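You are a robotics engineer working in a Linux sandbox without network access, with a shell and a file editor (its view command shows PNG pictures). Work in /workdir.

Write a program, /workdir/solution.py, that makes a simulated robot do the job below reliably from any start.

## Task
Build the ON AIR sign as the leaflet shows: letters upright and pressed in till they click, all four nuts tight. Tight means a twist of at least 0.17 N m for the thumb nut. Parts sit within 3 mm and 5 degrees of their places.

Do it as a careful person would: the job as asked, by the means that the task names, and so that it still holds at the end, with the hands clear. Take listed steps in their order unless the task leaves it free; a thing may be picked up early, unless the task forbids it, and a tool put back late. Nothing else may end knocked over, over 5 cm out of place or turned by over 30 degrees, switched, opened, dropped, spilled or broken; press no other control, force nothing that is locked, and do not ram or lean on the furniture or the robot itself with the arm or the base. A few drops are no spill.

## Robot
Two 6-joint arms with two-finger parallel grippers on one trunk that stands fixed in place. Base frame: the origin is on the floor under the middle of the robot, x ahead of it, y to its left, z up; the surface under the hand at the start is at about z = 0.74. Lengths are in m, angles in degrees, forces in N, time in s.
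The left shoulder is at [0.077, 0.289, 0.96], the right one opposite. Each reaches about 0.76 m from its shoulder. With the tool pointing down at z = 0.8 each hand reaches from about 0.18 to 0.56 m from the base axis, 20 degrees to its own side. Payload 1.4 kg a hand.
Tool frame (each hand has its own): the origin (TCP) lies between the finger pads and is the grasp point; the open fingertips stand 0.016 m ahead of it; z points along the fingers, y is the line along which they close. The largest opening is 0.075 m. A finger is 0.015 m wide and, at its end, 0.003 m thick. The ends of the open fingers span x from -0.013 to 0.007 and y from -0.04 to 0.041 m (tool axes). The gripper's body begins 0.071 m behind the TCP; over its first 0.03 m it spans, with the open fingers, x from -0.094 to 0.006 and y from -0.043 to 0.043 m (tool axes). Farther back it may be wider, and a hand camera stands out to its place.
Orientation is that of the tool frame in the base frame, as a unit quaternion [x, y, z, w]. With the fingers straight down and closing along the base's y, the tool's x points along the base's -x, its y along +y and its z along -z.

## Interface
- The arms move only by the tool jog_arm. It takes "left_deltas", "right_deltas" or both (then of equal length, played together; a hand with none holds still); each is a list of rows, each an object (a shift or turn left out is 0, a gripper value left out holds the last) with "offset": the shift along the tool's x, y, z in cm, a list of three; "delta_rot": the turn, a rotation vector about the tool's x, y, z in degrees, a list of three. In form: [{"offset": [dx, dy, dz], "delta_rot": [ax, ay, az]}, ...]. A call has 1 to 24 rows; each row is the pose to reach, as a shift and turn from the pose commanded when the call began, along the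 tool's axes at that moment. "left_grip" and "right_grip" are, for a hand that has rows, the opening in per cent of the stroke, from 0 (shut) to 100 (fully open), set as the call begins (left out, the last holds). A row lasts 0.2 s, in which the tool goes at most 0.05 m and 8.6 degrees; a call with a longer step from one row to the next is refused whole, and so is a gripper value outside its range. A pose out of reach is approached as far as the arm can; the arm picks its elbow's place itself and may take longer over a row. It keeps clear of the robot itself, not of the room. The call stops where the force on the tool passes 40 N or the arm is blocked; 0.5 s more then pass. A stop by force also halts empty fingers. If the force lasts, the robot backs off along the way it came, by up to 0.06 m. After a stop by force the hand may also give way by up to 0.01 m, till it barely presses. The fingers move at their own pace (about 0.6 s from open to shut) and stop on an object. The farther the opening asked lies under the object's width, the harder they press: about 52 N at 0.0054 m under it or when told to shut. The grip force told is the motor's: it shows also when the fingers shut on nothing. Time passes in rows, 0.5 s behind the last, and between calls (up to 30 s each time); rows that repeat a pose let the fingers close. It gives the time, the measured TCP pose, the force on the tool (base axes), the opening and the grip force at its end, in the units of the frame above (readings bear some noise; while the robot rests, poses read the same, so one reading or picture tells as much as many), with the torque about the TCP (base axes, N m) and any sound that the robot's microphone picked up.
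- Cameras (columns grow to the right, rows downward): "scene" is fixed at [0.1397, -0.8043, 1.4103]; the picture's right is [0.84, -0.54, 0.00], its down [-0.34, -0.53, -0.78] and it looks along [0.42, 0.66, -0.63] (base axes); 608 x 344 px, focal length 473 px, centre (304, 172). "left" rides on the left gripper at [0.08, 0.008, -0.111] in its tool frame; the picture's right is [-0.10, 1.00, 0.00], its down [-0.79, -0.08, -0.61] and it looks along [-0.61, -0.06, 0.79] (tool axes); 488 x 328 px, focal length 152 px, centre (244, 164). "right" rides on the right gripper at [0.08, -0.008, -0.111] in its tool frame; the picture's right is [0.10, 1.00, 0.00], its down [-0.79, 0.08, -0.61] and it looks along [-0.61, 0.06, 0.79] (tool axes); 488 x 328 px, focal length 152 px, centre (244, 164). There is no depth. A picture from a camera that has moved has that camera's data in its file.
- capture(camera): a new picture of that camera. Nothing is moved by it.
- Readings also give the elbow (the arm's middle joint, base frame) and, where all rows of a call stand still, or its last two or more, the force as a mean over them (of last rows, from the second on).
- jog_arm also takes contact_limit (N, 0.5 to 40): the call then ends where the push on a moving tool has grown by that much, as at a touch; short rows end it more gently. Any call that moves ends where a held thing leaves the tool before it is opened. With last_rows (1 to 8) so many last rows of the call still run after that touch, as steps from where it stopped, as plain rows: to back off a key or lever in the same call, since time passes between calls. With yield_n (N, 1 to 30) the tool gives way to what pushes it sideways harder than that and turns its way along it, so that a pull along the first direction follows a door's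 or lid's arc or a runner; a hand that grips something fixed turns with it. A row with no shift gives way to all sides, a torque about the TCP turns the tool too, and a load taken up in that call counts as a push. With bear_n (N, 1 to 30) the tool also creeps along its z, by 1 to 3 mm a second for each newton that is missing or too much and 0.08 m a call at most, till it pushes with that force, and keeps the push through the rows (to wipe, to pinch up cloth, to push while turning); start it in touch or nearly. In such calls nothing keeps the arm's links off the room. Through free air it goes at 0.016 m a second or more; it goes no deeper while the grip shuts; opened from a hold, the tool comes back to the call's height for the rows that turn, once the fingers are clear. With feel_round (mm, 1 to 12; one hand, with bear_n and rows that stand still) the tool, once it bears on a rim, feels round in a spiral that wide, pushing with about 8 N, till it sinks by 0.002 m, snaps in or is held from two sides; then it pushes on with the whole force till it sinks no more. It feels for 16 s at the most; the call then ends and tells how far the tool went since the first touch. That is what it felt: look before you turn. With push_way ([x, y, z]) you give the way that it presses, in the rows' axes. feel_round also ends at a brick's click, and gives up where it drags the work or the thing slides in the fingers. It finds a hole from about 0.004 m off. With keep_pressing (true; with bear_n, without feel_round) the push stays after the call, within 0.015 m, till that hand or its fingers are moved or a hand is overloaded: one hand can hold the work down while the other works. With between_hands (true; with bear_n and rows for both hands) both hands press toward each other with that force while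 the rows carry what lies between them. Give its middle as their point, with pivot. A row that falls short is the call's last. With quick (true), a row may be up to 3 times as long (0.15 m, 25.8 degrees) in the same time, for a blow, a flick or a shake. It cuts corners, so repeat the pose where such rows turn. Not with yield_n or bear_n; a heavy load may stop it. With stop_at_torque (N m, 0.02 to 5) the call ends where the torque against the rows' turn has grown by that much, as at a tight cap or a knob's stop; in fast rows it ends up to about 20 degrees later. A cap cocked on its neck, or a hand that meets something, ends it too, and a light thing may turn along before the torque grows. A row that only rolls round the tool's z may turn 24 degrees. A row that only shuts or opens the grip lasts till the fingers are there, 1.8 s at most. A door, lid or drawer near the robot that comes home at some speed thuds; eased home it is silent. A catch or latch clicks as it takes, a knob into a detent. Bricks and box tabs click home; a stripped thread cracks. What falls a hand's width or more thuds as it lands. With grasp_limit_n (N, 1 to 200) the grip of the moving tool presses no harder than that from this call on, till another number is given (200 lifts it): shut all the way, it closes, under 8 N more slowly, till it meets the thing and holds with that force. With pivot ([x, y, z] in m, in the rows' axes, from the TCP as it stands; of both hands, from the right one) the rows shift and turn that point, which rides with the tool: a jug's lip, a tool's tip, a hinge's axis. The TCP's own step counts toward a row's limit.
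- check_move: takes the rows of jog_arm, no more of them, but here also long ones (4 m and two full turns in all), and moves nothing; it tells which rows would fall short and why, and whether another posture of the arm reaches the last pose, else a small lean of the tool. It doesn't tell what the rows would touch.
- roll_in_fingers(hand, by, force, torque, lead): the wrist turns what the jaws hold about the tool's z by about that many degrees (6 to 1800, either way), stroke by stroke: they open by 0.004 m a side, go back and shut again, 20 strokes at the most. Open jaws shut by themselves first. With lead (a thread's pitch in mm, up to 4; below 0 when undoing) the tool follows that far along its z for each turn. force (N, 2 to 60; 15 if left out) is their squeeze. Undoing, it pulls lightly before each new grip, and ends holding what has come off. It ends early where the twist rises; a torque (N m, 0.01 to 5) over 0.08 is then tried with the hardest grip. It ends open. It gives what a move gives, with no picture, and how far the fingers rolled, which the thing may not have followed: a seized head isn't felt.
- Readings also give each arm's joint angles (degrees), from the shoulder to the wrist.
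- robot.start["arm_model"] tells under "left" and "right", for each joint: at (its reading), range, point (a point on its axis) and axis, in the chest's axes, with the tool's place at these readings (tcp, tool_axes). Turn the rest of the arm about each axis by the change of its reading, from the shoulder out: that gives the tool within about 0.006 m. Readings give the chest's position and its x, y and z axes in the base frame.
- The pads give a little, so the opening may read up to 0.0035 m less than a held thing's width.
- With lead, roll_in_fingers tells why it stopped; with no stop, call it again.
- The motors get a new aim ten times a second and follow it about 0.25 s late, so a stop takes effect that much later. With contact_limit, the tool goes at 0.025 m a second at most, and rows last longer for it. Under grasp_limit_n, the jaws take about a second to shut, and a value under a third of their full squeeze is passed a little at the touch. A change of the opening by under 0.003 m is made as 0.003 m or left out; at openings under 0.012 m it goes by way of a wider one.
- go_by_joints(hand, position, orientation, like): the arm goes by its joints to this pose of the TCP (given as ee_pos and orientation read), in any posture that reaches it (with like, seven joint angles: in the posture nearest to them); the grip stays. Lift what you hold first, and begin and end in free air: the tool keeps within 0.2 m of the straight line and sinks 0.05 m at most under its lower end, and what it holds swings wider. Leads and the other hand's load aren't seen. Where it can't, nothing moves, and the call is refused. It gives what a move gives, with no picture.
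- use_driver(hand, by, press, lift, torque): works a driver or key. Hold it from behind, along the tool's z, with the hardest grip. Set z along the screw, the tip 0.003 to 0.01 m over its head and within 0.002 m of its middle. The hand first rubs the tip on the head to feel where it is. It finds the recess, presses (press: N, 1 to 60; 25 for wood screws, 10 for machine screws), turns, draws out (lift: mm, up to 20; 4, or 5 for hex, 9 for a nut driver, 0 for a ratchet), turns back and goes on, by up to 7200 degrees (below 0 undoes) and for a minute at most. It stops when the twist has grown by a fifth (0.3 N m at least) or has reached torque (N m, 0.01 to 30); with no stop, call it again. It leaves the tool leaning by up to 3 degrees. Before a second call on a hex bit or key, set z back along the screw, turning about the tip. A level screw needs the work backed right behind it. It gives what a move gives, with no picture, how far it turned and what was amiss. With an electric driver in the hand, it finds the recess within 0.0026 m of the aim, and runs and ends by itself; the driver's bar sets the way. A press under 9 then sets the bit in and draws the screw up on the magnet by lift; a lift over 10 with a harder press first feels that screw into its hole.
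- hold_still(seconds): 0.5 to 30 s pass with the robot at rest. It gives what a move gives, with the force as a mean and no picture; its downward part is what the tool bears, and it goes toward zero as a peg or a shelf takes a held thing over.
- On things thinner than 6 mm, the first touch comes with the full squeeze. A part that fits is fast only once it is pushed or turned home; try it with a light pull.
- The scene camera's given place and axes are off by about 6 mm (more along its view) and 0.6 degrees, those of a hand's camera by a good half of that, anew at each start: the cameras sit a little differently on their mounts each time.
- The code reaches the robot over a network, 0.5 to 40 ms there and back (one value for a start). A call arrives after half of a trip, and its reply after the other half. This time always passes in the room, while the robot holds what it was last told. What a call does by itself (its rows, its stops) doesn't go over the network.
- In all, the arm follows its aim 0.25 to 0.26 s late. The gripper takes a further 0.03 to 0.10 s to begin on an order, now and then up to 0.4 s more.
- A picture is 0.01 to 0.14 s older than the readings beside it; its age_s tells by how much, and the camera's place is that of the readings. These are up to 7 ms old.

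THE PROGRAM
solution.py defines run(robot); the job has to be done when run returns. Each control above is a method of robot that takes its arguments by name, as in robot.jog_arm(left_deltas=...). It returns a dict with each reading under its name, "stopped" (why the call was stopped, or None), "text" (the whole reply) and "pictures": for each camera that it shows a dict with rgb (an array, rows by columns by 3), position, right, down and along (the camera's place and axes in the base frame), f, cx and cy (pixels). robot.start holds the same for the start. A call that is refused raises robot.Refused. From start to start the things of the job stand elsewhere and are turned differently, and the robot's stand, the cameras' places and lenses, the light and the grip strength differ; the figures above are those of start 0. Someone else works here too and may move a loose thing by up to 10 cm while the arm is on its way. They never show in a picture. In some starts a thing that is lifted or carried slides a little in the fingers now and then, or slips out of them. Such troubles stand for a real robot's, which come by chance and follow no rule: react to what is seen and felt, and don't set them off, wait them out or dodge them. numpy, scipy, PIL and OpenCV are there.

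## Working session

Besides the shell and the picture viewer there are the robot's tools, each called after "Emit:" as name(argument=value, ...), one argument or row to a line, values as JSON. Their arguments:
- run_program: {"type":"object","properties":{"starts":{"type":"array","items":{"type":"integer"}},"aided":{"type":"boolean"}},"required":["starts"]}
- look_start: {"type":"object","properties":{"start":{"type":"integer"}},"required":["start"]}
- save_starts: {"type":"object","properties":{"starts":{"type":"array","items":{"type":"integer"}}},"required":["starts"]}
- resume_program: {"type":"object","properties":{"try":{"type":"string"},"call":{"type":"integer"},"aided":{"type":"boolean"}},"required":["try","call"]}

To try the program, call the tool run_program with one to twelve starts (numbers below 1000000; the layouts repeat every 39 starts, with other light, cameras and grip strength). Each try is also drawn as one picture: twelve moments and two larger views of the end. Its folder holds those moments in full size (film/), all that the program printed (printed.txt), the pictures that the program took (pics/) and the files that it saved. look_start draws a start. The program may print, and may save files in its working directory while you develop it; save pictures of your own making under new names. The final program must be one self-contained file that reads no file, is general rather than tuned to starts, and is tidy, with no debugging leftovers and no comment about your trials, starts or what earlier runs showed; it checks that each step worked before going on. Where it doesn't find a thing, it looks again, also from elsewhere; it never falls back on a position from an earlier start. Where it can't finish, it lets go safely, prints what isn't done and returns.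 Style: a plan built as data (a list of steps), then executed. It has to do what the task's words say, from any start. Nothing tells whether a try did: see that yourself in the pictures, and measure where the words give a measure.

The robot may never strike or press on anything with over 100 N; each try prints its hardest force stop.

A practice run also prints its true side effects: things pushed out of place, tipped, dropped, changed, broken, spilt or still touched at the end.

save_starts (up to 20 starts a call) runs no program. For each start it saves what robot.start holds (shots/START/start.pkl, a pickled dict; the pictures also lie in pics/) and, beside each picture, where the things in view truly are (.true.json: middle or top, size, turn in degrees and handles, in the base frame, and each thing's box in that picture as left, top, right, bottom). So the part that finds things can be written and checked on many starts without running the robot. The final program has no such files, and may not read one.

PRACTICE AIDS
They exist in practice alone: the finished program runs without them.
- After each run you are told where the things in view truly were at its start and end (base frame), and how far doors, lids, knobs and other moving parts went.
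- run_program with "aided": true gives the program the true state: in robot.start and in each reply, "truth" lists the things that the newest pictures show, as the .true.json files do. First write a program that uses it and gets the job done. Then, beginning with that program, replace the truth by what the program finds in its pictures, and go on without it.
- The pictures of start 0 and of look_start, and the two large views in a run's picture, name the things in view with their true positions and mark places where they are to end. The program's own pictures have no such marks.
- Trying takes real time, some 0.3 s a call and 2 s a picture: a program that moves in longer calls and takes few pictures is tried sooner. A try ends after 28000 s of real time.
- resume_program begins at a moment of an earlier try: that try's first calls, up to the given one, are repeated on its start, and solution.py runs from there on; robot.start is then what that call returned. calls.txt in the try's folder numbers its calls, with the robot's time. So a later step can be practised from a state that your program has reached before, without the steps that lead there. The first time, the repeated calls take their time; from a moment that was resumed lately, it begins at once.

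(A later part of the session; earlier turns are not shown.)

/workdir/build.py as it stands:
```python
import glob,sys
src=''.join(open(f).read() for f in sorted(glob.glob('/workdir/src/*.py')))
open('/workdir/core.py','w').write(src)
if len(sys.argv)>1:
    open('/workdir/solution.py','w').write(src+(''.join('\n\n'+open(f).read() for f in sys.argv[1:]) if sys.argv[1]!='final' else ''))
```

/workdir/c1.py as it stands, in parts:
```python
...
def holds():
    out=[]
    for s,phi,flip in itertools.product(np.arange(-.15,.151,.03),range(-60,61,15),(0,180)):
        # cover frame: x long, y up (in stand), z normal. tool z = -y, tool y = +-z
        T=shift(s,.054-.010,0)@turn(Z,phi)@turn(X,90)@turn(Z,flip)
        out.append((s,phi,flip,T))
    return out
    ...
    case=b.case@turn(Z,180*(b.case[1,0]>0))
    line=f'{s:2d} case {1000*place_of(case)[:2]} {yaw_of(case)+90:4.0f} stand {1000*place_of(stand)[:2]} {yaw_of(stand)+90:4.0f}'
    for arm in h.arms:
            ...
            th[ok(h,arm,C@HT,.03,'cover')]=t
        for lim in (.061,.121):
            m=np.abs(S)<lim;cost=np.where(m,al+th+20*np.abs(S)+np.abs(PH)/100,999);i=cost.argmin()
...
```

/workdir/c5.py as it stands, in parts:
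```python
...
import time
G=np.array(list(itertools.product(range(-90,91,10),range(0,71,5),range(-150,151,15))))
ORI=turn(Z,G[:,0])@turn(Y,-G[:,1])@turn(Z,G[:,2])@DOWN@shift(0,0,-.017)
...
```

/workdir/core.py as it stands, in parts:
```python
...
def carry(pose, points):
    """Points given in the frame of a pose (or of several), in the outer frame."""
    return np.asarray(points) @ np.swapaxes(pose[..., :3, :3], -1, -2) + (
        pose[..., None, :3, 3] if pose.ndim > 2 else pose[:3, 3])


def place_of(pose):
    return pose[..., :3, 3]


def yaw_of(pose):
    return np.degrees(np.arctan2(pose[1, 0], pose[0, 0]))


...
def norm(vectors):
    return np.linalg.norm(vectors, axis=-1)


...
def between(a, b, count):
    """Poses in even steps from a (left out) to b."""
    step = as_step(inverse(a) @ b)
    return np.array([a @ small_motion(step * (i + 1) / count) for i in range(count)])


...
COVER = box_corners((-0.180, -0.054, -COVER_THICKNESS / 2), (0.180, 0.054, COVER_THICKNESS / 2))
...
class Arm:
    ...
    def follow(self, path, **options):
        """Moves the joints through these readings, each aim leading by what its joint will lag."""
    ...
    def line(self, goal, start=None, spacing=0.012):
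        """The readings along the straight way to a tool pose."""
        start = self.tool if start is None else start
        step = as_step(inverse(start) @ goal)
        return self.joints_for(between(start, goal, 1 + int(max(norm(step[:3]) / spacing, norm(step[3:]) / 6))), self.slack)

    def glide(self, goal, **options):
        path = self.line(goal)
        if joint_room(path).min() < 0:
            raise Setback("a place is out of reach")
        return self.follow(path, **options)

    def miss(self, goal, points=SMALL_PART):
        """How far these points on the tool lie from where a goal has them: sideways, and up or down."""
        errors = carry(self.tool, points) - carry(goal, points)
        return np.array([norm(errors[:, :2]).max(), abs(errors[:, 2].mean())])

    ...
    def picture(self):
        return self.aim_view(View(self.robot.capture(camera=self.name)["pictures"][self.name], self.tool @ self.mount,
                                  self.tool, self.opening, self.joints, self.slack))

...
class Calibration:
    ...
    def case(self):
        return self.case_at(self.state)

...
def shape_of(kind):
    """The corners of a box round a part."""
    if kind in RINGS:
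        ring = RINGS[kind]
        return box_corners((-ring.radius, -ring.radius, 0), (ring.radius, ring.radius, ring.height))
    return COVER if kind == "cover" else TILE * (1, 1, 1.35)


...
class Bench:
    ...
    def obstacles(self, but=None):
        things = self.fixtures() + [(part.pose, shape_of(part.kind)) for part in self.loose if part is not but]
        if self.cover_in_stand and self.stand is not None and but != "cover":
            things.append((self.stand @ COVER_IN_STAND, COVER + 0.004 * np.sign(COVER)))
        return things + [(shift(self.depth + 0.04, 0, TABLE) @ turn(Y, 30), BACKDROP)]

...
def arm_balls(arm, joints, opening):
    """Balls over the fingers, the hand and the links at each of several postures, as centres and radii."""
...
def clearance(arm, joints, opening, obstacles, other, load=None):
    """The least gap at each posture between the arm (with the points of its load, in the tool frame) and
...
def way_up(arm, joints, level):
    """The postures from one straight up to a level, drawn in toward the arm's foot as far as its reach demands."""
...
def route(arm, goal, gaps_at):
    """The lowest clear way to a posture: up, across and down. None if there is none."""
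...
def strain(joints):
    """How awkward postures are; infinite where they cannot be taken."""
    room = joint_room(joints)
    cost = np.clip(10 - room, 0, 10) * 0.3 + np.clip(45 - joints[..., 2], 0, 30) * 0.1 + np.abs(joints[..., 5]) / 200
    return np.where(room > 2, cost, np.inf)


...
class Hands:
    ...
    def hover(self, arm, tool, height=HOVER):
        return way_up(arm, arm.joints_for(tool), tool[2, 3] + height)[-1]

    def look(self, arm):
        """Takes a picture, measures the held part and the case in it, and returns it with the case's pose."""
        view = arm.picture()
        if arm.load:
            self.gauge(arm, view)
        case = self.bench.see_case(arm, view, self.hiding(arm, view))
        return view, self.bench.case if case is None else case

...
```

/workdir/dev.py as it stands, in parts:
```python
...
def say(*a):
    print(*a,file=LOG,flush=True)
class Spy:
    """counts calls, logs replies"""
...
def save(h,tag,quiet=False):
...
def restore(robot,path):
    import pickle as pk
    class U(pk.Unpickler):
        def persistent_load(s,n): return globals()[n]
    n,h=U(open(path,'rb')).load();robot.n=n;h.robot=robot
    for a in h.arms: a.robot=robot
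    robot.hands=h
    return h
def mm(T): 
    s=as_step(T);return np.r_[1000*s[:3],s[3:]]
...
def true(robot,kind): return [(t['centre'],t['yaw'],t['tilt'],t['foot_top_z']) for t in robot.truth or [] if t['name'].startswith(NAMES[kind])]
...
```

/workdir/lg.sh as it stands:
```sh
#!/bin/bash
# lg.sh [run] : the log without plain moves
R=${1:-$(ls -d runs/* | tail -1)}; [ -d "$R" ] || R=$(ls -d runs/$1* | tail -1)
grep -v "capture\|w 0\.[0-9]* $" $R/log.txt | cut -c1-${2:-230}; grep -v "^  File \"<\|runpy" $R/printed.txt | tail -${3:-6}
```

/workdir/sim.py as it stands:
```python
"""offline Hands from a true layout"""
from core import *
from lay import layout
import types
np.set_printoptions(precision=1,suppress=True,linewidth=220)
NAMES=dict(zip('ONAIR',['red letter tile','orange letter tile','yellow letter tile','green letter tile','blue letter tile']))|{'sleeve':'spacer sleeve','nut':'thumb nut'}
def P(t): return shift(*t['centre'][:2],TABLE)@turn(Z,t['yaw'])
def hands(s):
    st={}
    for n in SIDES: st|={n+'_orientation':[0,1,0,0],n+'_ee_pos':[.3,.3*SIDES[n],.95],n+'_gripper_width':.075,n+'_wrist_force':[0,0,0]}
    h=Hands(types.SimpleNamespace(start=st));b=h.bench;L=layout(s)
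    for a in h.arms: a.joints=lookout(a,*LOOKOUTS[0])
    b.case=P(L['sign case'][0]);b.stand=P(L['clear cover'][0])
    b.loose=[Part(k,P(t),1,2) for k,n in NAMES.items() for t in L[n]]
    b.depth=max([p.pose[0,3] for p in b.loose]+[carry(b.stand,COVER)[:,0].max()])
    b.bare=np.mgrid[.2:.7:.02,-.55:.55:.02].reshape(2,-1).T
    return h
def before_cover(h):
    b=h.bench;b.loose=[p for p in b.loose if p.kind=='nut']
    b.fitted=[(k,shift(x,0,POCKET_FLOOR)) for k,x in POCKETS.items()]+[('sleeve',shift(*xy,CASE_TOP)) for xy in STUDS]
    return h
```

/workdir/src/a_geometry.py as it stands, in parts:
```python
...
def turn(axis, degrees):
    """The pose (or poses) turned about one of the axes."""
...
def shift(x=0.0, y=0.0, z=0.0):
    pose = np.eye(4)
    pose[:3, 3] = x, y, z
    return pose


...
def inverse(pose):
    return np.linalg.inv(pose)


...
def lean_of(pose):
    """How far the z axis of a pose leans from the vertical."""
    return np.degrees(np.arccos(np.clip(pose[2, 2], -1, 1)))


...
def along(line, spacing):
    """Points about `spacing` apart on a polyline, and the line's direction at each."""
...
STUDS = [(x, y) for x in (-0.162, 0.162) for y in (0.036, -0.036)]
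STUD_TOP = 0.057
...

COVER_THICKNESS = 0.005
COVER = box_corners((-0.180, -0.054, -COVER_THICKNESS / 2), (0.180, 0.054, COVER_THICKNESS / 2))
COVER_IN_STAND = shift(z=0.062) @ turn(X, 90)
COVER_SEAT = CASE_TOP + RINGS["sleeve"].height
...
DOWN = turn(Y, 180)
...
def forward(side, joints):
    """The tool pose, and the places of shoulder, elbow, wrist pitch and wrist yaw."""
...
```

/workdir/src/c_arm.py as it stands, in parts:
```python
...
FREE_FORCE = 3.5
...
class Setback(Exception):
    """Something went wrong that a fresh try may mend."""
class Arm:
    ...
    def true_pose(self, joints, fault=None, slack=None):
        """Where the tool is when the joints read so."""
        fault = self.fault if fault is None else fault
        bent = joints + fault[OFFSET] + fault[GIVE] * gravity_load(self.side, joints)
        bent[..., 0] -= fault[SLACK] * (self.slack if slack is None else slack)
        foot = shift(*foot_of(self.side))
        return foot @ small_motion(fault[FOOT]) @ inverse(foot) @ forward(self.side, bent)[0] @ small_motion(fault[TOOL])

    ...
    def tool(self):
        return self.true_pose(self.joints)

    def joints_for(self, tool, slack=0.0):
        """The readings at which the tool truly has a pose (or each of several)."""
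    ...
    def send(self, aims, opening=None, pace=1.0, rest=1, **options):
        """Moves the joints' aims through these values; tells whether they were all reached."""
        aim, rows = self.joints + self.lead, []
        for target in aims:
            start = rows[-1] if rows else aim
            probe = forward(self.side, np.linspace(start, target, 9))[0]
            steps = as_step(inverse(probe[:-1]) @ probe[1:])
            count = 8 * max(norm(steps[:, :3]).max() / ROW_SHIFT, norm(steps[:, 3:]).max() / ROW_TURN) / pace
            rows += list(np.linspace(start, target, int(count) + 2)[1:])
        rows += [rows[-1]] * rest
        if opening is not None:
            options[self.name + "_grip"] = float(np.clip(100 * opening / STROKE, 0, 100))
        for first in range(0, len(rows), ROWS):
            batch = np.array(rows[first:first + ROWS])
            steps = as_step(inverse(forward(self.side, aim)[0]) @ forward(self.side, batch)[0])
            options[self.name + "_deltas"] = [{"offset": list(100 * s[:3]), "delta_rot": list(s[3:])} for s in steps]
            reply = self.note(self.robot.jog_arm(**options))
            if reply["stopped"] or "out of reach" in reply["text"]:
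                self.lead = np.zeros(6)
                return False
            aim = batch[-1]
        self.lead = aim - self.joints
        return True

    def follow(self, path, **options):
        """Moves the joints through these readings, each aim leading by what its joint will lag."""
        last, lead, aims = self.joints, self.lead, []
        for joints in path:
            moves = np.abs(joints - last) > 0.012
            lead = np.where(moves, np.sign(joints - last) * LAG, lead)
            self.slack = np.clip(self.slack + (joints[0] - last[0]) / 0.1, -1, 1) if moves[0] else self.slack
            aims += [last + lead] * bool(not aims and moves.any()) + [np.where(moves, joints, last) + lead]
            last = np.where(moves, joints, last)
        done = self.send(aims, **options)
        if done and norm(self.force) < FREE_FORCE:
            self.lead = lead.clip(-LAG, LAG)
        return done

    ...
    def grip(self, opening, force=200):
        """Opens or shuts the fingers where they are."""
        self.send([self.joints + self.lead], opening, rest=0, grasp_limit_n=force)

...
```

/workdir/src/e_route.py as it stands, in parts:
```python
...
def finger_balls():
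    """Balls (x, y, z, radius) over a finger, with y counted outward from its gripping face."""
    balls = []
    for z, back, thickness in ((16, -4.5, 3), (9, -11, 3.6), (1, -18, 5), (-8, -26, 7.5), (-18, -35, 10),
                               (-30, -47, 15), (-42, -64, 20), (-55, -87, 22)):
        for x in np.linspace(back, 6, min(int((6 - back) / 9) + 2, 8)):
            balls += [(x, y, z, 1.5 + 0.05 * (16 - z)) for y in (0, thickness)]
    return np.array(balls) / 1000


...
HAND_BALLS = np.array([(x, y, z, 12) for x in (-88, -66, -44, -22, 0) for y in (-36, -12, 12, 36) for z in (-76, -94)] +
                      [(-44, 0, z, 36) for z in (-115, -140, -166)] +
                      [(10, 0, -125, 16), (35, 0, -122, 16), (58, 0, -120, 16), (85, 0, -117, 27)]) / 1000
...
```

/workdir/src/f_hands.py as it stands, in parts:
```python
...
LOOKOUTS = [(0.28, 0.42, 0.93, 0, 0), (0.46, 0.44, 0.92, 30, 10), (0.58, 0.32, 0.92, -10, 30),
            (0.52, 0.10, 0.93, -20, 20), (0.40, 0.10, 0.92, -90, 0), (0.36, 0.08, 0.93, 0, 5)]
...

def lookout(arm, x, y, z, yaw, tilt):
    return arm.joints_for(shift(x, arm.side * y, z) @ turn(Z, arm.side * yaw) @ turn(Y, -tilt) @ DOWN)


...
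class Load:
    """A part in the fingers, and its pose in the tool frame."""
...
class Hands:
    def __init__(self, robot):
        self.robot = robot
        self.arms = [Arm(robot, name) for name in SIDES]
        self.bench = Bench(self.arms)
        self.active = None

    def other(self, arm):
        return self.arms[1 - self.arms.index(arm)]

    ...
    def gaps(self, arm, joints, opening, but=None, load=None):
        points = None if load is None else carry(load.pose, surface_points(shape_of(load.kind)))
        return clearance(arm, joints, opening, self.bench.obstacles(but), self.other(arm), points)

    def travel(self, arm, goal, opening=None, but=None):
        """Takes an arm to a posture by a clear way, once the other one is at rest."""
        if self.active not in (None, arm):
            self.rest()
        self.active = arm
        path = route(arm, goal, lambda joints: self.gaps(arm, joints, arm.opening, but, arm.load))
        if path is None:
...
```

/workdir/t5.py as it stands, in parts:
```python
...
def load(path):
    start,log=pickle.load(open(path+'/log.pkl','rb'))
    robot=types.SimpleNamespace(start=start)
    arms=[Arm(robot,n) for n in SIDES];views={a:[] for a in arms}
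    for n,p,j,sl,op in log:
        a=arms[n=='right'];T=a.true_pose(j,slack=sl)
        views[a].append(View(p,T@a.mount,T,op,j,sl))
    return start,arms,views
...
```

```bash
cd /workdir && ./lg.sh "" 180
```

```text
RELAY_WAY ('A', array([0.59, 0.13]), inf) (0.9s)
DRAG_WAY ('A', array([0.59, 0.13]), 'left', 'tilt 14', array([-11.48,  27.72])) (0.3s)
LOOK  (1.1s)
SETBACK the A is not where it was
LOOK case [-0.04 -1.44 -0.19 -0.07] (0.4s)
RELAY_WAY ('A', array([0.58, 0.07]), inf) (0.8s)
DRAG_WAY ('A', array([0.58, 0.07]), 'left', 'tilt 21', array([42.43, 42.43])) (0.5s)
LOOK  (0.3s)
TOUCH_DOWN rise 19.5 (1.5s)
LOOK  (0.3s)
RELAY_WAY ('A', array([0.62, 0.11]), 4.7, 'left', 25, 0.042, array([0.26, 0.06])) (0.3s)
LOOK  (0.5s)
TOUCH_DOWN rise 0.4 (0.7s)
LOOK held A [ 3.5  -0.17 22.01] in case [-61.1  247.01   0.49] lean 0.5 true [-60.13 247.72   0.  ] 0 (0.4s)
PICK ('left', 'A', 25, 0.042, array([-0.17, -1.48,  3.11, -0.19, -0.08, -0.13])) (12.7s)
LOOK held A [ 3.4  -0.29 22.05] in case [ -18.24 -115.57   20.17] lean 0.8 true [ -19.32 -113.78   19.  ] 1 (0.9s)
TOUCH_DOWN rise 6.1 (1.1s)
LOOK case [ 0.08 -0.98 -0.41 -0.09] (0.4s)
TOUCH_DOWN rise 1.4 (0.8s)
LOOK case [ 1.02 -0.22 -0.21  0.04] held A [-0.5   0.18 23.69] in case [ -13.23 -109.52    1.45] lean 0.4 true [ -12.47 -109.84    0.  ] 0 (0.4s)
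PICK ('left', 'A', -5, 0.052, array([-0.61,  0.18,  0.18, -0.08, -0.08,  0.07])) (9.8s)
LOOK case [-0.04 -0.2  -0.21 -0.1 ] held A [-0.25  0.05 23.72] in case [10.05 -0.41 38.53] lean 0.4 true [ 9.99 -1.11 37.  ] 0 (0.5s)
LOWER [ 0.33  0.67  0.37  0.25 -0.12  0.32] (7.4s)
  #170 228.8 jog_ l n=3  [368.2  22.3 778.4] F [1.56, -1.46, 22.8] w 0.0511 heard: snap
CHECKPOINT A 173
LOOK  (0.6s)
TOUCH_DOWN rise 0.8 (0.6s)
LOOK held I [-0.5   0.   22.32] in case [-395.2    38.48    0.29] lean 0.3 true [-394.54   38.93    0.  ] 0 (0.3s)
PICK ('left', 'I', 0, 0.052, array([ 0.5 ,  0.  ,  1.18, -0.02,  0.06,  0.03])) (12.6s)
LOOK case [-0.95  1.97  0.24 -0.51] held I [-0.33 -0.   22.32] in case [66.59 -4.75 40.17] lean 0.5 true [64.99 -3.25 40.  ] 0 (0.4s)
LOOK held I [-0.25 -0.   22.32] in case [60.36 -0.93 35.77] lean 0.8 true [59.98 -1.77 34.  ] 1 (0.4s)
LOOK held I [-0.46 -0.   22.32] in case [63.22 -1.11 37.19] lean 0.7 true [61.99 -0.79 35.  ] 2 (0.3s)
LOWER [ 1.02 -0.63 -0.25 -0.12 -0.1  -0.22] (19.1s)
  #206 279.0 jog_ l n=3  [367.3 -28.5 777.5] F [0.3, 0.04, 22.41] w 0.0511 heard: snap
CHECKPOINT I 209
RELAY_WAY ('R', array([0.28, 0.28]), 1.9, 'left', 0, 0.042, array([0.26, 0.08])) (0.3s)
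LOOK case [ 0.11 -0.3   0.82 -0.08] (0.4s)
TOUCH_DOWN rise 1.7 (0.7s)
LOOK held R [ 2.8   0.64 22.71] in case [-236.06  -92.43    1.41] lean 0.1 true [-235.2   -91.99    0.  ] 0 (0.8s)
PICK ('left', 'R', 0, 0.042, array([0.64, 2.8 , 0.79, 0.16, 0.17, 0.04])) (10.3s)
LOOK case [-0.21 -0.26  0.44  0.05] held R [ 2.56  0.81 22.72] in case [ -35.62 -113.25   18.83] lean 0.2 true [ -36.57 -114.51   17.  ] 1 (0.5s)
TOUCH_DOWN rise 8.4 (1.1s)
LOOK case [ 0.23 -0.23  0.21  0.16] (0.4s)
TOUCH_DOWN rise 1.4 (0.8s)
LOOK case [-0.14  0.05 -0.44  0.2 ] held R [-1.75  0.16 22.22] in case [ -36.73 -112.74    2.2 ] lean 0.4 true [ -35.86 -113.43    0.  ] 0 (0.4s)
PICK ('left', 'R', 0, 0.052, array([ 1.75,  0.16,  1.28, -0.06,  0.18,  0.05])) (10.4s)
LOOK held R [-1.49  0.11 22.23] in case [116.36   1.49  41.39] lean 0.1 true [115.03   1.52  40.  ] 0 (0.4s)
LOOK case [ 0.03 -1.62  0.22 -0.09] held R [-1.47  0.01 22.23] in case [114.51   1.78  39.59] lean 0.7 true [114.    -0.27  37.  ] 0 (0.4s)
LOWER [ 0.35  1.27  1.24  0.03 -0.08  0.01] (13.9s)
  #254 345.4 jog_ l n=3  [367.2 -79.3 780.1] F [1.83, -2.37, 18.71] w 0.0511 heard: snap
CHECKPOINT R 257
LOOK  (0.7s)
TOUCH_DOWN rise 1.7 (0.7s)
LOOK held sleeve [ 0.3  -0.29 21.14] in case [ 128.2  -129.34    1.67] lean 0.2 true [ 127.36 -130.62    0.  ] 0 (0.7s)
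PICK ('left', 'sleeve', 0, 0.018, array([-0.3 , -0.29,  0.86,  0.  , -0.  , -0.  ])) (10.2s)
LOOK case [ 0.56  0.48 -0.15 -0.1 ] held sleeve [-0.52 -0.49 21.13] in case [-161.48   33.32   74.25] lean 0.3 true [-162.65   33.75   73.  ] 0 (0.4s)
LOWER [-0.22  0.11 29.94 -0.11 -0.19  0.22] (7.5s)
CHECKPOINT s0 278
LOOK  (0.3s)
SETBACK the sleeve is not where it was
LOOK  (0.3s)
LOOK  (0.3s)
TOUCH_DOWN rise 1.7 (0.7s)
LOOK held sleeve [ 6.05 -0.1  22.85] in case [382.85 114.51   1.65] lean 0.2 true [383.46 114.21   0.  ] 0 (0.3s)
PICK ('right', 'sleeve', 33, 0.018, array([ 1.38, -0.1 ,  0.22, -0.  ,  0.  ,  0.  ])) (9.4s)
LOOK held sleeve [ 5.94 -0.16 22.98] in case [-161.5   -35.52   77.41] lean 0.6 true [-163.49  -37.95   76.  ] 1 (0.8s)
LOOK case [0.07 0.31 0.57 0.08] held sleeve [ 5.59 -0.19 23.23] in case [-161.16  -38.77   69.96] lean 0.6 true [-162.49  -39.     67.  ] 3 (0.5s)
LOWER [-0.96  0.41 28.72  0.09  0.    0.03] (16.6s)
CHECKPOINT s1 308
LOOK  (0.3s)
TOUCH_DOWN rise 1.5 (1.2s)
LOOK held sleeve [-1.17 -0.3  24.05] in case [212.78 201.38   1.54] lean 0.4 true [214.21 200.67   0.  ] 0 (0.4s)
PICK ('right', 'sleeve', 0, 0.018, array([ 1.17, -0.3 , -2.05, -0.  ,  0.  , -0.  ])) (14.5s)
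LOOK case [-0.04  0.4  -0.03 -0.07] held sleeve [-1.63  0.   24.05] in case [161.39  35.38  71.37] lean 0.2 true [163.35  35.42  70.  ] 0 (0.4s)
LOWER [-0.43 -0.23 29.86  0.16 -0.09  0.22] (11.1s)
CHECKPOINT s2 335
LOOK  (0.4s)
TOUCH_DOWN rise 1.7 (1.5s)
LOOK held sleeve [ 0.44 -0.35 21.95] in case [160.26 182.15   1.72] lean 0.5 true [159.99 182.27   0.  ] 0 (0.4s)
PICK ('right', 'sleeve', 0, 0.018, array([-0.44, -0.35,  0.05, -0.  ,  0.  ,  0.  ])) (12.2s)
LOOK case [ 0.46  0.48  0.31 -0.13] held sleeve [ 0.56 -0.19 21.98] in case [162.52 -36.69  70.82] lean 0.5 true [162.68 -37.43  69.  ] 0 (0.5s)
LOWER [ 0.31 -0.28 30.71  0.09 -0.12 -0.02] (9.3s)
CHECKPOINT s3 356
CHECKPOINT end 357
```

```bash
cd /workdir && sed -i 's/for z, back, thickness in ((16, -4.5, 3)/for z, back, thickness in ((17, -4, 3)/; s/1.5 + 0.05 \* (16 - z)/1.5 + 0.05 * (17 - z)/' src/e_route.py && python3 build.py
python3 - <<'E'
s=open('c1.py').read()
s=s.replace("range(-60,61,15)","range(-90,91,10)").replace("        out.append((s,phi,flip,T))","""        l=carry(T,HAND_BALLS[:,:3]);g=(norm(np.maximum(COVER[0]-l,l-COVER[-1]).clip(0))-HAND_BALLS[:,3]).min()
        if g>.003: out.append((s,phi,flip,T))""").replace("np.arange(-.15,.151,.03)","np.arange(-.16,.161,.02)").replace(".054-.010",".054-.006").replace("(.061,.121)","(.061,.101,.17)")
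s=s.replace("""line=f'{s:2d} case {1000*place_of(case)[:2]} {yaw_of(case)+90:4.0f} stand {1000*place_of(stand)[:2]} {yaw_of(stand)+90:4.0f}'""","line=f'{s:2d} {1000*case[0,3]:.0f} {1000*stand[0,3]:.0f}'")
open('c1.py','w').write(s)
E
python3 c1.py
```

```text
 0 511 622 | l a15 t10 s -4 p 30 | l a 0 t20 s -8 p 70 | l a 0 t20 s -8 p 70 | r a10 t20 s -0 p-30 | r a10 t15 s 10 p-60 | r a10 t15 s 10 p-60
 1 380 495 | l a 0 t20 s -4 p-20 | l a 0 t20 s -4 p-20 | l a 0 t15 s-16 p 50 | r a 0 t25 s  6 p-40 | r a 0 t25 s  6 p-40 | r a 0 t25 s  6 p-40
 2 357 462 | l a 0 t25 s -0 p 30 | l a 0 t25 s -0 p 30 | l a 0 t25 s -0 p 30 | r a 0 t25 s -0 p  0 | r a 0 t25 s -0 p  0 | r a 0 t25 s -0 p  0
 3 423 525 | l a 0 t20 s -0 p 20 | l a 0 t20 s -0 p 20 | l a 0 t15 s-12 p  0 | r a 0 t20 s -0 p-30 | r a 0 t20 s -0 p-30 | r a 0 t15 s 16 p 10
 4 370 481 | l a 0 t25 s -0 p 10 | l a 0 t25 s -0 p 10 | l a 0 t20 s-14 p 60 | r a 0 t25 s -0 p-20 | r a 0 t25 s -0 p-20 | r a 0 t25 s -0 p-20
 5 355 473 | l a 0 t25 s -0 p 30 | l a 0 t25 s -0 p 30 | l a 0 t25 s -0 p 30 | r a 0 t25 s -0 p  0 | r a 0 t25 s -0 p  0 | r a 0 t20 s 14 p-50
 6 453 651 | l a20 t10 s -2 p 10 | l a20 t10 s -2 p 10 | l a20 t10 s -2 p 10 | r a25 t25 s  4 p-30 | r a20 t25 s  8 p-70 | r a20 t15 s 14 p-70
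 7 440 571 | l a 5 t20 s -0 p 30 | l a 5 t20 s -0 p 30 | l a 0 t15 s-12 p 80 | r a10 t10 s -4 p-20 | r a10 t10 s -4 p-20 | r a10 t10 s -4 p-20
 8 401 514 | l a 0 t20 s -0 p 20 | l a10 t 5 s-10 p-20 | l a 5 t 5 s-14 p-20 | r a 0 t25 s -0 p-10 | r a 0 t25 s -0 p-10 | r a 0 t10 s 14 p-80
 9 426 581 | l a20 t20 s -6 p 40 | l a 5 t25 s -8 p 60 | l a 0 t25 s-14 p 40 | r a 5 t15 s -2 p 10 | r a10 t 5 s  8 p 30 | r a10 t 5 s  8 p 30
10 461 565 | l a 0 t20 s -0 p 20 | l a 0 t20 s -0 p 20 | l a 0 t15 s-16 p 80 | r a 0 t20 s -0 p-30 | r a 0 t20 s -0 p-30 | r a 0 t20 s -0 p-30
11 358 516 | l a 0 t20 s -4 p 10 | l a 0 t20 s -4 p 10 | l a 0 t15 s-16 p 80 | r a 0 t25 s -0 p-10 | r a 0 t25 s -0 p-10 | r a 0 t25 s -0 p-10
12 371 515 | l a 0 t20 s -4 p 20 | l a 0 t20 s -4 p 20 | l a 0 t20 s -4 p 20 | r a 0 t25 s -0 p-10 | r a 0 t25 s -0 p-10 | r a 0 t20 s 14 p-60
13 521 634 | l a25 t10 s -4 p 30 | l a10 t20 s -8 p 70 | l a 0 t25 s-12 p 80 | r a10 t20 s -0 p-30 | r a10 t20 s -0 p-30 | r a10 t20 s -0 p-30
14 475 603 | l a 0 t15 s -6 p 40 | l a 0 t15 s -6 p 40 | l a 0 t15 s -6 p 40 | r a25 t10 s -0 p  0 | r a20 t10 s  8 p 30 | r a20 t10 s  8 p 30
15 420 546 | l a 0 t20 s -0 p 30 | l a 5 t10 s 10 p 30 | l a 5 t10 s 10 p 30 | r a 0 t20 s -0 p-30 | r a 0 t20 s -0 p-30 | r a 0 t20 s -0 p-30
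16 417 547 | l a 0 t20 s -0 p 30 | l a 0 t20 s -0 p 30 | l a 0 t20 s -0 p 30 | r a 5 t20 s -0 p-10 | r a 5 t15 s -8 p-30 | r a 5 t10 s-12 p-30
17 495 601 | l a 0 t20 s -0 p 30 | l a 0 t15 s-10 p 70 | l a 0 t15 s-10 p 70 | r a20 t10 s  2 p-30 | r a 5 t20 s  8 p-60 | r a 5 t20 s  8 p-60
18 403 551 | l a 5 t20 s -6 p 30 | l a 5 t20 s -6 p 30 | l a 5 t20 s -6 p 30 | r a 0 t20 s -0 p-20 | r a 0 t20 s -0 p-20 | r a 5 t10 s 14 p 30
19 461 594 | l a20 t15 s -0 p  0 | l a20 t10 s-10 p-30 | l a20 t10 s-10 p-30 | r a10 t10 s  2 p-30 | r a10 t10 s  2 p-30 | r a10 t10 s  2 p-30
20 497 657 | l a30 t10 s -0 p 30 | l a30 t 5 s-10 p-10 | l a30 t 5 s-10 p-10 | r a15 t20 s  2 p-30 | r a10 t10 s  8 p-70 | r a10 t10 s  8 p-70
21 525 653 | l a 5 t20 s -6 p 40 | l a 0 t20 s -8 p 30 | l a 0 t10 s-12 p 80 | r a40 t 5 s -0 p  0 | r a40 t 5 s -0 p  0 | r a40 t 5 s -0 p  0
22 397 518 | l a 0 t20 s -0 p 30 | l a 0 t20 s -0 p 30 | l a 0 t20 s -0 p 30 | r a 0 t20 s -0 p-20 | r a 0 t20 s -0 p-20 | r a 0 t15 s 14 p 10
23 444 604 | l a 0 t25 s -6 p 30 | l a 0 t25 s -6 p 30 | l a 0 t20 s-16 p 70 | r a15 t15 s -0 p  0 | r a15 t15 s -0 p  0 | r a15 t15 s -0 p  0
24 318 478 | l a 0 t30 s -6 p  0 | l a 0 t25 s-10 p 30 | l a 0 t10 s-12 p 70 | r a 0 t30 s -0 p-10 | r a 0 t30 s -0 p-10 | r a 0 t30 s -0 p-10
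25 456 600 | l a 5 t20 s -6 p 30 | l a 5 t20 s -6 p 30 | l a 5 t20 s -6 p 30 | r a15 t15 s -0 p 10 | r a 5 t15 s  8 p-70 | r a 5 t15 s  8 p-70
26 505 639 | l a10 t15 s -6 p 40 | l a 0 t15 s-10 p 40 | l a 0 t15 s-10 p 40 | r a25 t 5 s -0 p 30 | r a25 t 5 s -0 p 30 | r a25 t 5 s -0 p 30
27 367 499 | l a 0 t25 s -0 p 20 | l a 0 t25 s -0 p 20 | l a 0 t25 s -0 p 20 | r a 0 t25 s -0 p-20 | r a 0 t25 s -0 p-20 | r a 0 t10 s 14 p-80
28 397 531 | l a 0 t20 s -2 p 30 | l a 0 t20 s -2 p 30 | l a 0 t20 s -2 p 30 | r a 0 t25 s -0 p  0 | r a 0 t20 s 10 p-60 | r a 0 t15 s 12 p-80
29 405 535 | l a10 t 5 s -4 p-20 | l a10 t 5 s -4 p-20 | l a 5 t 5 s-12 p-30 | r a 5 t20 s  4 p-30 | r a 5 t20 s  4 p-30 | r a 0 t20 s 16 p-70
30 468 575 | l a 0 t20 s -0 p 30 | l a 0 t20 s -0 p 30 | l a 0 t15 s-16 p 80 | r a 5 t15 s -0 p-20 | r a 5 t15 s -0 p-20 | r a 0 t15 s 16 p-80
31 350 497 | l a 0 t30 s -2 p 30 | l a 0 t30 s -2 p 30 | l a 0 t30 s -2 p 30 | r a 0 t25 s -0 p-20 | r a 0 t25 s -0 p-20 | r a 0 t10 s 12 p-80
32 350 486 | l a 0 t25 s -6 p 40 | l a 0 t25 s -6 p 40 | l a 0 t25 s -6 p 40 | r a 0 t25 s -0 p  0 | r a 0 t25 s -0 p  0 | r a 0 t25 s -0 p  0
33 483 629 | l a10 t20 s -0 p 30 | l a 0 t20 s -8 p 70 | l a 0 t20 s -8 p 70 | r a25 t10 s -0 p-10 | r a25 t10 s -0 p-10 | r a25 t 5 s 14 p 20
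34 384 515 | l a 0 t25 s -0 p 10 | l a 0 t20 s-10 p-10 | l a 0 t10 s-12 p 80 | r a 0 t25 s -0 p-30 | r a 0 t25 s -0 p-30 | r a 0 t25 s -0 p-30
35 352 641 | l a40 t25 s -0 p 30 | l a30 t25 s -8 p 40 | l a30 t25 s -8 p 40 | r a15 t25 s -0 p-30 | r a 0 t35 s 10 p-70 | r a 0 t10 s 12 p-80
36 355 497 | l a 0 t25 s -6 p 30 | l a 0 t20 s-10 p 20 | l a 0 t20 s-10 p 20 | r a 0 t25 s -0 p  0 | r a 0 t25 s -0 p  0 | r a 0 t25 s -0 p  0
37 470 599 | l a30 t10 s -2 p 30 | l a 0 t25 s -8 p 60 | l a 0 t25 s -8 p 60 | r a15 t 5 s  4 p 30 | r a15 t 5 s  4 p 30 | r a15 t 5 s  4 p 30
38 455 609 | l a30 t 5 s -0 p 10 | l a30 t 5 s -0 p 10 | l a30 t 5 s -0 p 10 | r a 0 t25 s -0 p-30 | r a 0 t15 s 10 p-70 | r a 0 t10 s 12 p-70
```

```bash
cd /workdir && python3 - <<'E'
p='src/c_arm.py';s=open(p).read()
s=s.replace("if done and norm(self.force) < FREE_FORCE:","if done and norm(self.force) < FREE_FORCE + (COVER_WEIGHT if self.load and self.load.kind == \"cover\" else 0):")
open(p,'w').write(s)
p='src/a_geometry.py';s=open(p).read()
s=s.replace("COVER_THICKNESS = 0.005\n","COVER_THICKNESS = 0.005\nCOVER_WEIGHT = 2.3\n")
open(p,'w').write(s)
p='src/f_hands.py';s=open(p).read()
s=s.replace('''        return clearance(arm, joints, opening, self.bench.obstacles(but), self.other(arm), points)

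    def travel(self, arm, goal, opening=None, but=None):
        """Takes an arm to a posture by a clear way, once the other one is at rest."""
        if self.active not in (None, arm):
            self.rest()
        self.active = arm
''','''        other = self.other(arm)
        held = [(other.tool @ other.load.pose, shape_of(other.load.kind))] if other.load else []
        return clearance(arm, joints, opening, self.bench.obstacles(but) + held, other, points)

    def travel(self, arm, goal, opening=None, but=None):
        """Takes an arm to a posture by a clear way. The other one goes to rest first, unless it holds something."""
        if not self.other(arm).load:
            self.rest(self.other(arm))
        self.go(arm, goal, but)
        if opening is not None and abs(opening - arm.opening) > 0.002:
            arm.grip(opening)

    def go(self, arm, goal, but=None):
''').replace('''        if opening is not None:
            arm.grip(opening)

    def rest(self):
        if self.active is not None:
            self.travel(self.active, lookout(self.active, *LOOKOUTS[0]))
            self.active = None
''','''
    def rest(self, arm):
        goal = lookout(arm, *LOOKOUTS[0])
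        if np.abs(arm.joints - goal).max() > 5:
            self.go(arm, goal)

    def viewpoint(self, arm, points):
        """The posture from which an arm's camera shows most of some points, and how well (0 if not at all)."""
        x, y = points[:, :2].mean(axis=0)
        places = itertools.product(x + np.array([-0.12, -0.06, 0, 0.06]), y * arm.side + np.array([-0.05, 0.03, 0.11, 0.19, 0.27]),
                                   (0.86, 0.9, 0.94), range(-90, 91, 30), (0, 15, 30))
        joints = arm.joints_for(np.array([lookout_pose(arm, *place) for place in places]))
        joints = joints[strain(joints) < 2]
        if not len(joints):
            return None, 0.0
        cameras = arm.true_pose(joints) @ arm.mount
        local = carry(inverse(cameras), points)
        across, down = np.moveaxis(local[..., :2] / np.maximum(local[..., 2:], 1e-3), -1, 0)
        shown = (np.abs(across) < 1.4) & (down > -0.95) & (down < np.where(np.abs(across) > 0.75, 0.35, -0.2))
        quality = shown * np.minimum((place_of(cameras)[:, None] - points)[..., 2] / norm(local) ** 2, 6) / 6
        balls, radii, _ = arm_balls(self.other(arm), self.other(arm).joints[None], self.other(arm).opening)
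        best = None, 0.0
        for index in np.argsort(-quality.mean(axis=1)):
            if quality[index].mean() <= best[1]:
                break
            rays = points - place_of(cameras[index])
            offsets = balls[0, radii > 0.004] - place_of(cameras[index])
            shares = np.clip(offsets @ rays.T / norm(rays) ** 2, 0, 1)
            free = (norm(offsets[:, None] - shares[..., None] * rays) > radii[radii > 0.004, None] + 0.005).all(axis=0)
            if (quality[index] * free).mean() > best[1] and self.gaps(arm, joints[index, None], arm.opening)[0] > 0.018:
                best = joints[index], (quality[index] * free).mean()
        return best
''').replace('''def lookout(arm, x, y, z, yaw, tilt):
    return arm.joints_for(shift(x, arm.side * y, z) @ turn(Z, arm.side * yaw) @ turn(Y, -tilt) @ DOWN)
''','''def lookout_pose(arm, x, y, z, yaw, tilt):
    return shift(x, arm.side * y, z) @ turn(Z, arm.side * yaw) @ turn(Y, -tilt) @ DOWN


def lookout(arm, *place):
    return arm.joints_for(lookout_pose(arm, *place))
''').replace("        self.active = None\n\n    def other","\n    def other")
open(p,'w').write(s)
E
cat > src/g_cover.py <<'E'


# ---------------------------------------------------------------------------------------------
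# The cover: pinched by its top edge, leant on the far studs, let down on a finger, nudged home
# ---------------------------------------------------------------------------------------------

COVER_BITE = 0.008
COVER_OPENING = 0.036
COVER_ON_STUDS = STUD_TOP + COVER_THICKNESS / 2
COVER_RIM = along(np.array([COVER[i] for i in (1, 3, 7, 5, 1)]), 0.02)[0]


def cover_holds():
    """Tool poses on the cover's top edge that keep the hand's body off it, and how much each strains the pinch."""
    poses, costs = [], []
    for x, slant, flip in itertools.product(np.arange(-0.12, 0.121, 0.02), range(-80, 81, 10), (0, 180)):
        pose = shift(x, COVER[-1, 1] - COVER_BITE) @ turn(Z, slant) @ turn(X, 90) @ turn(Z, flip)
        balls = carry(pose, HAND_BALLS[:, :3])
        if (norm((np.abs(balls) - COVER[-1]).clip(0)) - HAND_BALLS[:, 3]).min() > 0.004:
            poses.append(pose)
            costs.append((x / 0.04) ** 2 + abs(slant) / 40)
    return np.array(poses), np.array(costs)


def facing(pose):
    """A pose, or its twin, with the y axis pointing away from the robot."""
    return pose @ turn(Z, 180 * (pose[0, 1] < 0))


def leaning_cover(case, tilt):
    """The cover's pose with its far holes over the far studs and its top edge raised toward the robot."""
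    far = STUDS[0][1]
    return facing(case) @ shift(0, far, STUD_TOP) @ turn(X, -tilt) @ shift(0, -far, COVER_THICKNESS / 2) @ turn(X, 180)


def cover_way(hands):
    """The arm, its pose on the standing cover, its hold, and the cover's tilt when it is laid down."""
    bench, (holds, hold_costs), ways = hands.bench, cover_holds(), []
    standing, edge = facing(bench.stand) @ COVER_IN_STAND, shift(y=COVER[-1, 1] - COVER_BITE)
    leans, tilts = np.array([0, 4, 8, 12, 16, 20, 25, 30]), np.array([8, 12, 16, 20, 24, 28, 32])
    for arm in hands.arms:
        def costs_at(covers, raised):
            tools = covers[:, None] @ holds
            joints = arm.joints_for(tools)
            costs = strain(joints) + 0.5 * strain(arm.joints_for(raised @ tools))
            reached = np.isfinite(costs)
            if reached.any():
                gaps = hands.gaps(arm, joints[reached], COVER_OPENING, "cover")
                costs[reached] += np.where(gaps > 0.003, 200 * (0.012 - gaps).clip(0), np.inf)
            return costs

        pinched = standing @ edge @ turn(X, leans) @ inverse(edge)
        take = costs_at(pinched, shift(-0.008, 0, 0.03)) + (leans[:, None] / 6) ** 1.5
        lay = costs_at(np.array([leaning_cover(bench.case, tilt) for tilt in tilts]), shift(-0.02)) + (tilts[:, None] / 16) ** 3
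        costs = take.min(axis=0) + lay.min(axis=0) + hold_costs
        best = costs.argmin()
        ways.append((costs[best], arm, pinched[take[:, best].argmin()] @ holds[best], holds[best], tilts[lay[:, best].argmin()]))
    cost, *way = min(ways, key=lambda way: way[0])
    if not np.isfinite(cost):
        raise Setback("the cover cannot be reached")
    return way
E
git mv 2>/dev/null; mv src/g_steps.py src/h_steps.py; python3 build.py; cat > c7.py <<'E'
from sim import *
import time
for s in range(39):
    h=before_cover(hands(s));b=h.bench;t=time.time()
    try: arm,tool,hold,tilt=cover_way(h)
    except Setback as e: print(s,e);continue
    cov=tool@inverse(hold);o=f'{s} {arm.name[0]} x{100*hold[0,3]:.0f} slant {np.degrees(np.arctan2(hold[0,2],-hold[1,2])):.0f} lean {abs(90-lean_of(cov)):.0f} tilt {tilt}'
    arm.load=Load('cover',inverse(hold),.005);b.cover_in_stand=False
    arm.joints=arm.joints_for(shift(-.008,0,.03)@tool);arm.opening=.004
    goal=arm.joints_for(shift(z=.02)@leaning_cover(b.case,tilt)@hold)
    p=route(arm,goal,lambda j:h.gaps(arm,j,.004,None,arm.load))
    o+=' route '+('NONE' if p is None else '%.2f'%forward(arm.side,p)[0][:,2,3].max())
    arm.joints=goal;ob=h.other(arm)
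    j,q=h.viewpoint(ob,carry(arm.tool@arm.load.pose,COVER_RIM))
    print(o,'view %.2f'%q,'%.1fs'%(time.time()-t),end=' | ' if s%2==0 else '\n')
E
python3 c7.py
```

```text
0 r x2 slant -30 lean 12 tilt 24 route 0.91 view 0.42 0.3s | 1 l x0 slant 0 lean 0 tilt 24 route 0.90 view 0.43 0.3s
2 r x0 slant 0 lean 0 tilt 24 route 0.90 view 0.43 0.3s | 3 l x0 slant 30 lean 0 tilt 20 route 0.94 view 0.51 0.4s
4 l x0 slant 10 lean 0 tilt 24 route 0.91 view 0.51 0.3s | 5 r x0 slant 0 lean 0 tilt 28 route 0.90 view 0.42 0.3s
6 l x-2 slant 20 lean 20 tilt 16 route 0.91 view 0.44 0.3s | 7 r x2 slant -20 lean 8 tilt 20 route 0.94 view 0.45 0.3s
8 l x0 slant 30 lean 0 tilt 20 route 0.94 view 0.49 0.3s | 9 r x0 slant -10 lean 8 tilt 20 route 0.90 view 0.45 0.3s
10 l x0 slant 30 lean 8 tilt 20 route 0.91 view 0.49 0.3s | 11 r x0 slant -20 lean 0 tilt 24 route 0.93 view 0.46 0.3s
12 r x0 slant -10 lean 0 tilt 24 route 0.90 view 0.49 0.3s | 13 r x0 slant -10 lean 16 tilt 20 route 0.91 view 0.40 0.3s
14 l x-6 slant 40 lean 4 tilt 20 route 0.94 view 0.50 0.3s | 15 r x2 slant -30 lean 0 tilt 24 route 0.91 view 0.48 0.3s
16 l x0 slant 30 lean 4 tilt 20 route 0.91 view 0.49 0.3s | 17 l x0 slant 30 lean 4 tilt 24 route 0.94 view 0.40 0.4s
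18 r x4 slant -10 lean 4 tilt 20 route 0.93 view 0.50 0.4s | 19 r x2 slant -30 lean 12 tilt 16 route 0.91 view 0.50 0.3s
20 r x8 slant -70 lean 12 tilt 16 route 0.91 view 0.42 0.3s | 21 l x-6 slant 40 lean 8 tilt 24 route 0.91 view 0.45 0.3s
22 r x0 slant -30 lean 0 tilt 20 route 0.94 view 0.50 0.4s | 23 r x0 slant -10 lean 16 tilt 20 route 0.91 view 0.42 0.3s
24 r x2 slant 0 lean 8 tilt 28 route 0.94 view 0.45 0.3s | 25 r x0 slant -10 lean 12 tilt 24 route 0.91 view 0.42 0.3s
26 l x-8 slant 50 lean 0 tilt 20 route 0.94 view 0.49 0.3s | 27 r x0 slant -20 lean 0 tilt 24 route 0.91 view 0.51 0.3s
28 l x-2 slant 30 lean 4 tilt 20 route 0.94 view 0.50 0.3s | 29 l x0 slant 20 lean 0 tilt 20 route 0.94 view 0.50 0.3s
30 l x0 slant 30 lean 12 tilt 20 route 0.91 view 0.43 0.3s | 31 r x2 slant -10 lean 0 tilt 28 route 0.90 view 0.44 0.3s
32 r x2 slant 30 lean 0 tilt 24 route 0.90 view 0.30 0.3s | 33 l x-2 slant 30 lean 12 tilt 24 route 0.91 view 0.45 0.3s
34 l x0 slant 10 lean 4 tilt 24 route 0.90 view 0.45 0.3s | 35 r x-2 slant -30 lean 20 tilt 28 route 0.88 view 0.40 0.2s
36 r x0 slant 0 lean 0 tilt 24 route 0.90 view 0.34 0.3s | 37 r x0 slant 0 lean 12 tilt 20 route 0.90 view 0.45 0.3s
38 r x2 slant -20 lean 12 tilt 24 route 0.90 view 0.44 0.3s | 
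```

```bash
cd /workdir && cat > xc.py <<'E'
def ctrue(robot,h):
    c=true(robot,'case');t=true(robot,'cover');st=[(x['centre'],x['yaw'],x['tilt']) for x in robot.truth if x['name']=='cover stand']
    if t: say('   TRUE cover',t[0],'case',c[0][:2] if c else '', st)
def cover_test(robot,h):
    b=h.bench
    arm,tool,hold,tilt=cover_way(h);ob=h.other(arm);say(arm.name,mm(hold),tilt)
    h.travel(arm,h.hover(arm,tool,.045),COVER_OPENING)
    h.look(arm);ctrue(robot,h)
    arm.follow(way_up(arm,arm.joints_for(tool),tool[2,3]+.045)[::-1]);say(1000*arm.miss(tool))
    arm.grip(0,200);arm.load=Load('cover',inverse(hold),.005);b.cover_in_stand=False
    arm.picture();ctrue(robot,h)
    arm.glide(shift(-.008,0,.03)@tool);arm.picture();ctrue(robot,h)
    goal=leaning_cover(b.case,tilt)@hold
    h.go(arm,arm.joints_for(shift(z=.025)@goal));arm.glide(shift(z=.015)@goal)
    j,q=h.viewpoint(ob,carry(arm.tool@arm.load.pose,COVER_RIM));h.travel(ob,j);ob.picture();ctrue(robot,h);say('believed',1000*place_of(arm.tool@arm.load.pose),lean_of(arm.tool@arm.load.pose))
    save(h,'hover')
    for z in (.006,0,-.003):
        arm.glide(shift(z=z)@goal,rest=2);ob.picture();ctrue(robot,h);say('believed',1000*place_of(arm.tool@arm.load.pose),lean_of(arm.tool@arm.load.pose))
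    save(h,'lean')
    # let down
    contact=carry(inverse(hold),(hold[0,3],COVER[-1,1],COVER_THICKNESS/2))
    flat=carry(leaning_cover(b.case,0),(hold[0,3],COVER[-1,1],COVER_THICKNESS/2))
    opening=.06;moved=contact+(0,np.sign(contact[1])*(opening-.005)/2,0)
    end=shift(*(flat-carry(goal,moved)))@goal;say(mm(end)-mm(goal))
    for k in (1,2,3):
        arm.follow(arm.line(between(goal,end,3)[k-1]),opening=.005+(opening-.005)*k/3);ob.picture();ctrue(robot,h)
    arm.load=None
    arm.glide(shift(z=-.008)@end);ob.picture();ctrue(robot,h)
    away=-facing(b.case)[:3,1]
    arm.glide(shift(*(.03*away))@shift(z=-.004)@end);ob.picture();ctrue(robot,h)
    save(h,'laid')
E
cat > x7.py <<'E'
def run(robot):
    robot=Spy(robot);h=restore(robot,'/workdir/runs/034_start4/ck/end.pkl');cover_test(robot,h)
E
python3 build.py dev.py xc.py x7.py
```

```text
(no output)
```

Emit:
resume_program(
  try="034_start4",
  call=357,
  aided=true,
)

```text
start 4: the program ran to its end; ended at 528 s after 27 calls; force stops 0; side effects: none; picture: runs/035_start4/film.png
truly, at the start (base frame, m): sign case middle [0.37, 0.048, 0.768], turned -90.0 degrees; spacer sleeve middle [0.57, -0.164, 0.75], turned -127.0 degrees; spacer sleeve middle [0.24, -0.082, 0.75], turned -135.0 degrees; spacer sleeve middle [0.554, -0.11, 0.75], turned 138.0 degrees; spacer sleeve middle [0.489, -0.334, 0.75], turned -36.0 degrees; clear cover middle [0.481, 0.023, 0.802], turned -88.0 degrees; red letter tile middle [0.284, 0.444, 0.749], turned 63.0 degrees; orange letter tile middle [0.226, 0.134, 0.749], turned -59.0 degrees; yellow letter tile middle [0.584, 0.132, 0.749], turned 50.0 degrees; green letter tile middle [0.401, 0.443, 0.749], turned -87.0 degrees; blue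 letter tile middle [0.274, 0.284, 0.749], turned 135.0 degrees; thumb nut middle [0.466, -0.208, 0.747], turned -131.0 degrees; thumb nut middle [0.609, -0.118, 0.747], turned -109.0 degrees; thumb nut middle [0.302, -0.238, 0.747], turned 102.0 degrees; thumb nut middle [0.388, -0.248, 0.747], turned 20.0 degrees; cover stand middle [0.481, 0.023, 0.752], turned -88.0 degrees
truly, at the end (base frame, m): sign case middle [0.37, 0.048, 0.768], turned -90.0 degrees; spacer sleeve middle [0.406, -0.114, 0.771], turned 61.0 degrees; spacer sleeve middle [0.404, 0.21, 0.771], turned -158.0 degrees; spacer sleeve middle [0.335, -0.115, 0.771], turned -102.0 degrees; spacer sleeve middle [0.332, 0.209, 0.771], turned 58.0 degrees; clear cover middle [0.375, 0.042, 0.799], turned -90.0 degrees; red letter tile middle [0.369, 0.164, 0.766], turned 91.0 degrees; orange letter tile middle [0.369, 0.112, 0.766], turned -89.0 degrees; yellow letter tile middle [0.37, 0.036, 0.766], turned -89.0 degrees; green letter tile middle [0.37, -0.016, 0.766], turned 90.0 degrees; blue letter tile middle [0.371, -0.068, 0.766], turned -89.0 degrees; thumb nut middle [0.466, -0.208, 0.747], turned -131.0 degrees; thumb nut middle [0.609, -0.118, 0.747], turned -109.0 degrees; thumb nut middle [0.302, -0.238, 0.747], turned 102.0 degrees; thumb nut middle [0.388, -0.248, 0.747], turned 20.0 degrees; cover stand middle [0.472, 0.024, 0.752], turned -88.0 degrees
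```

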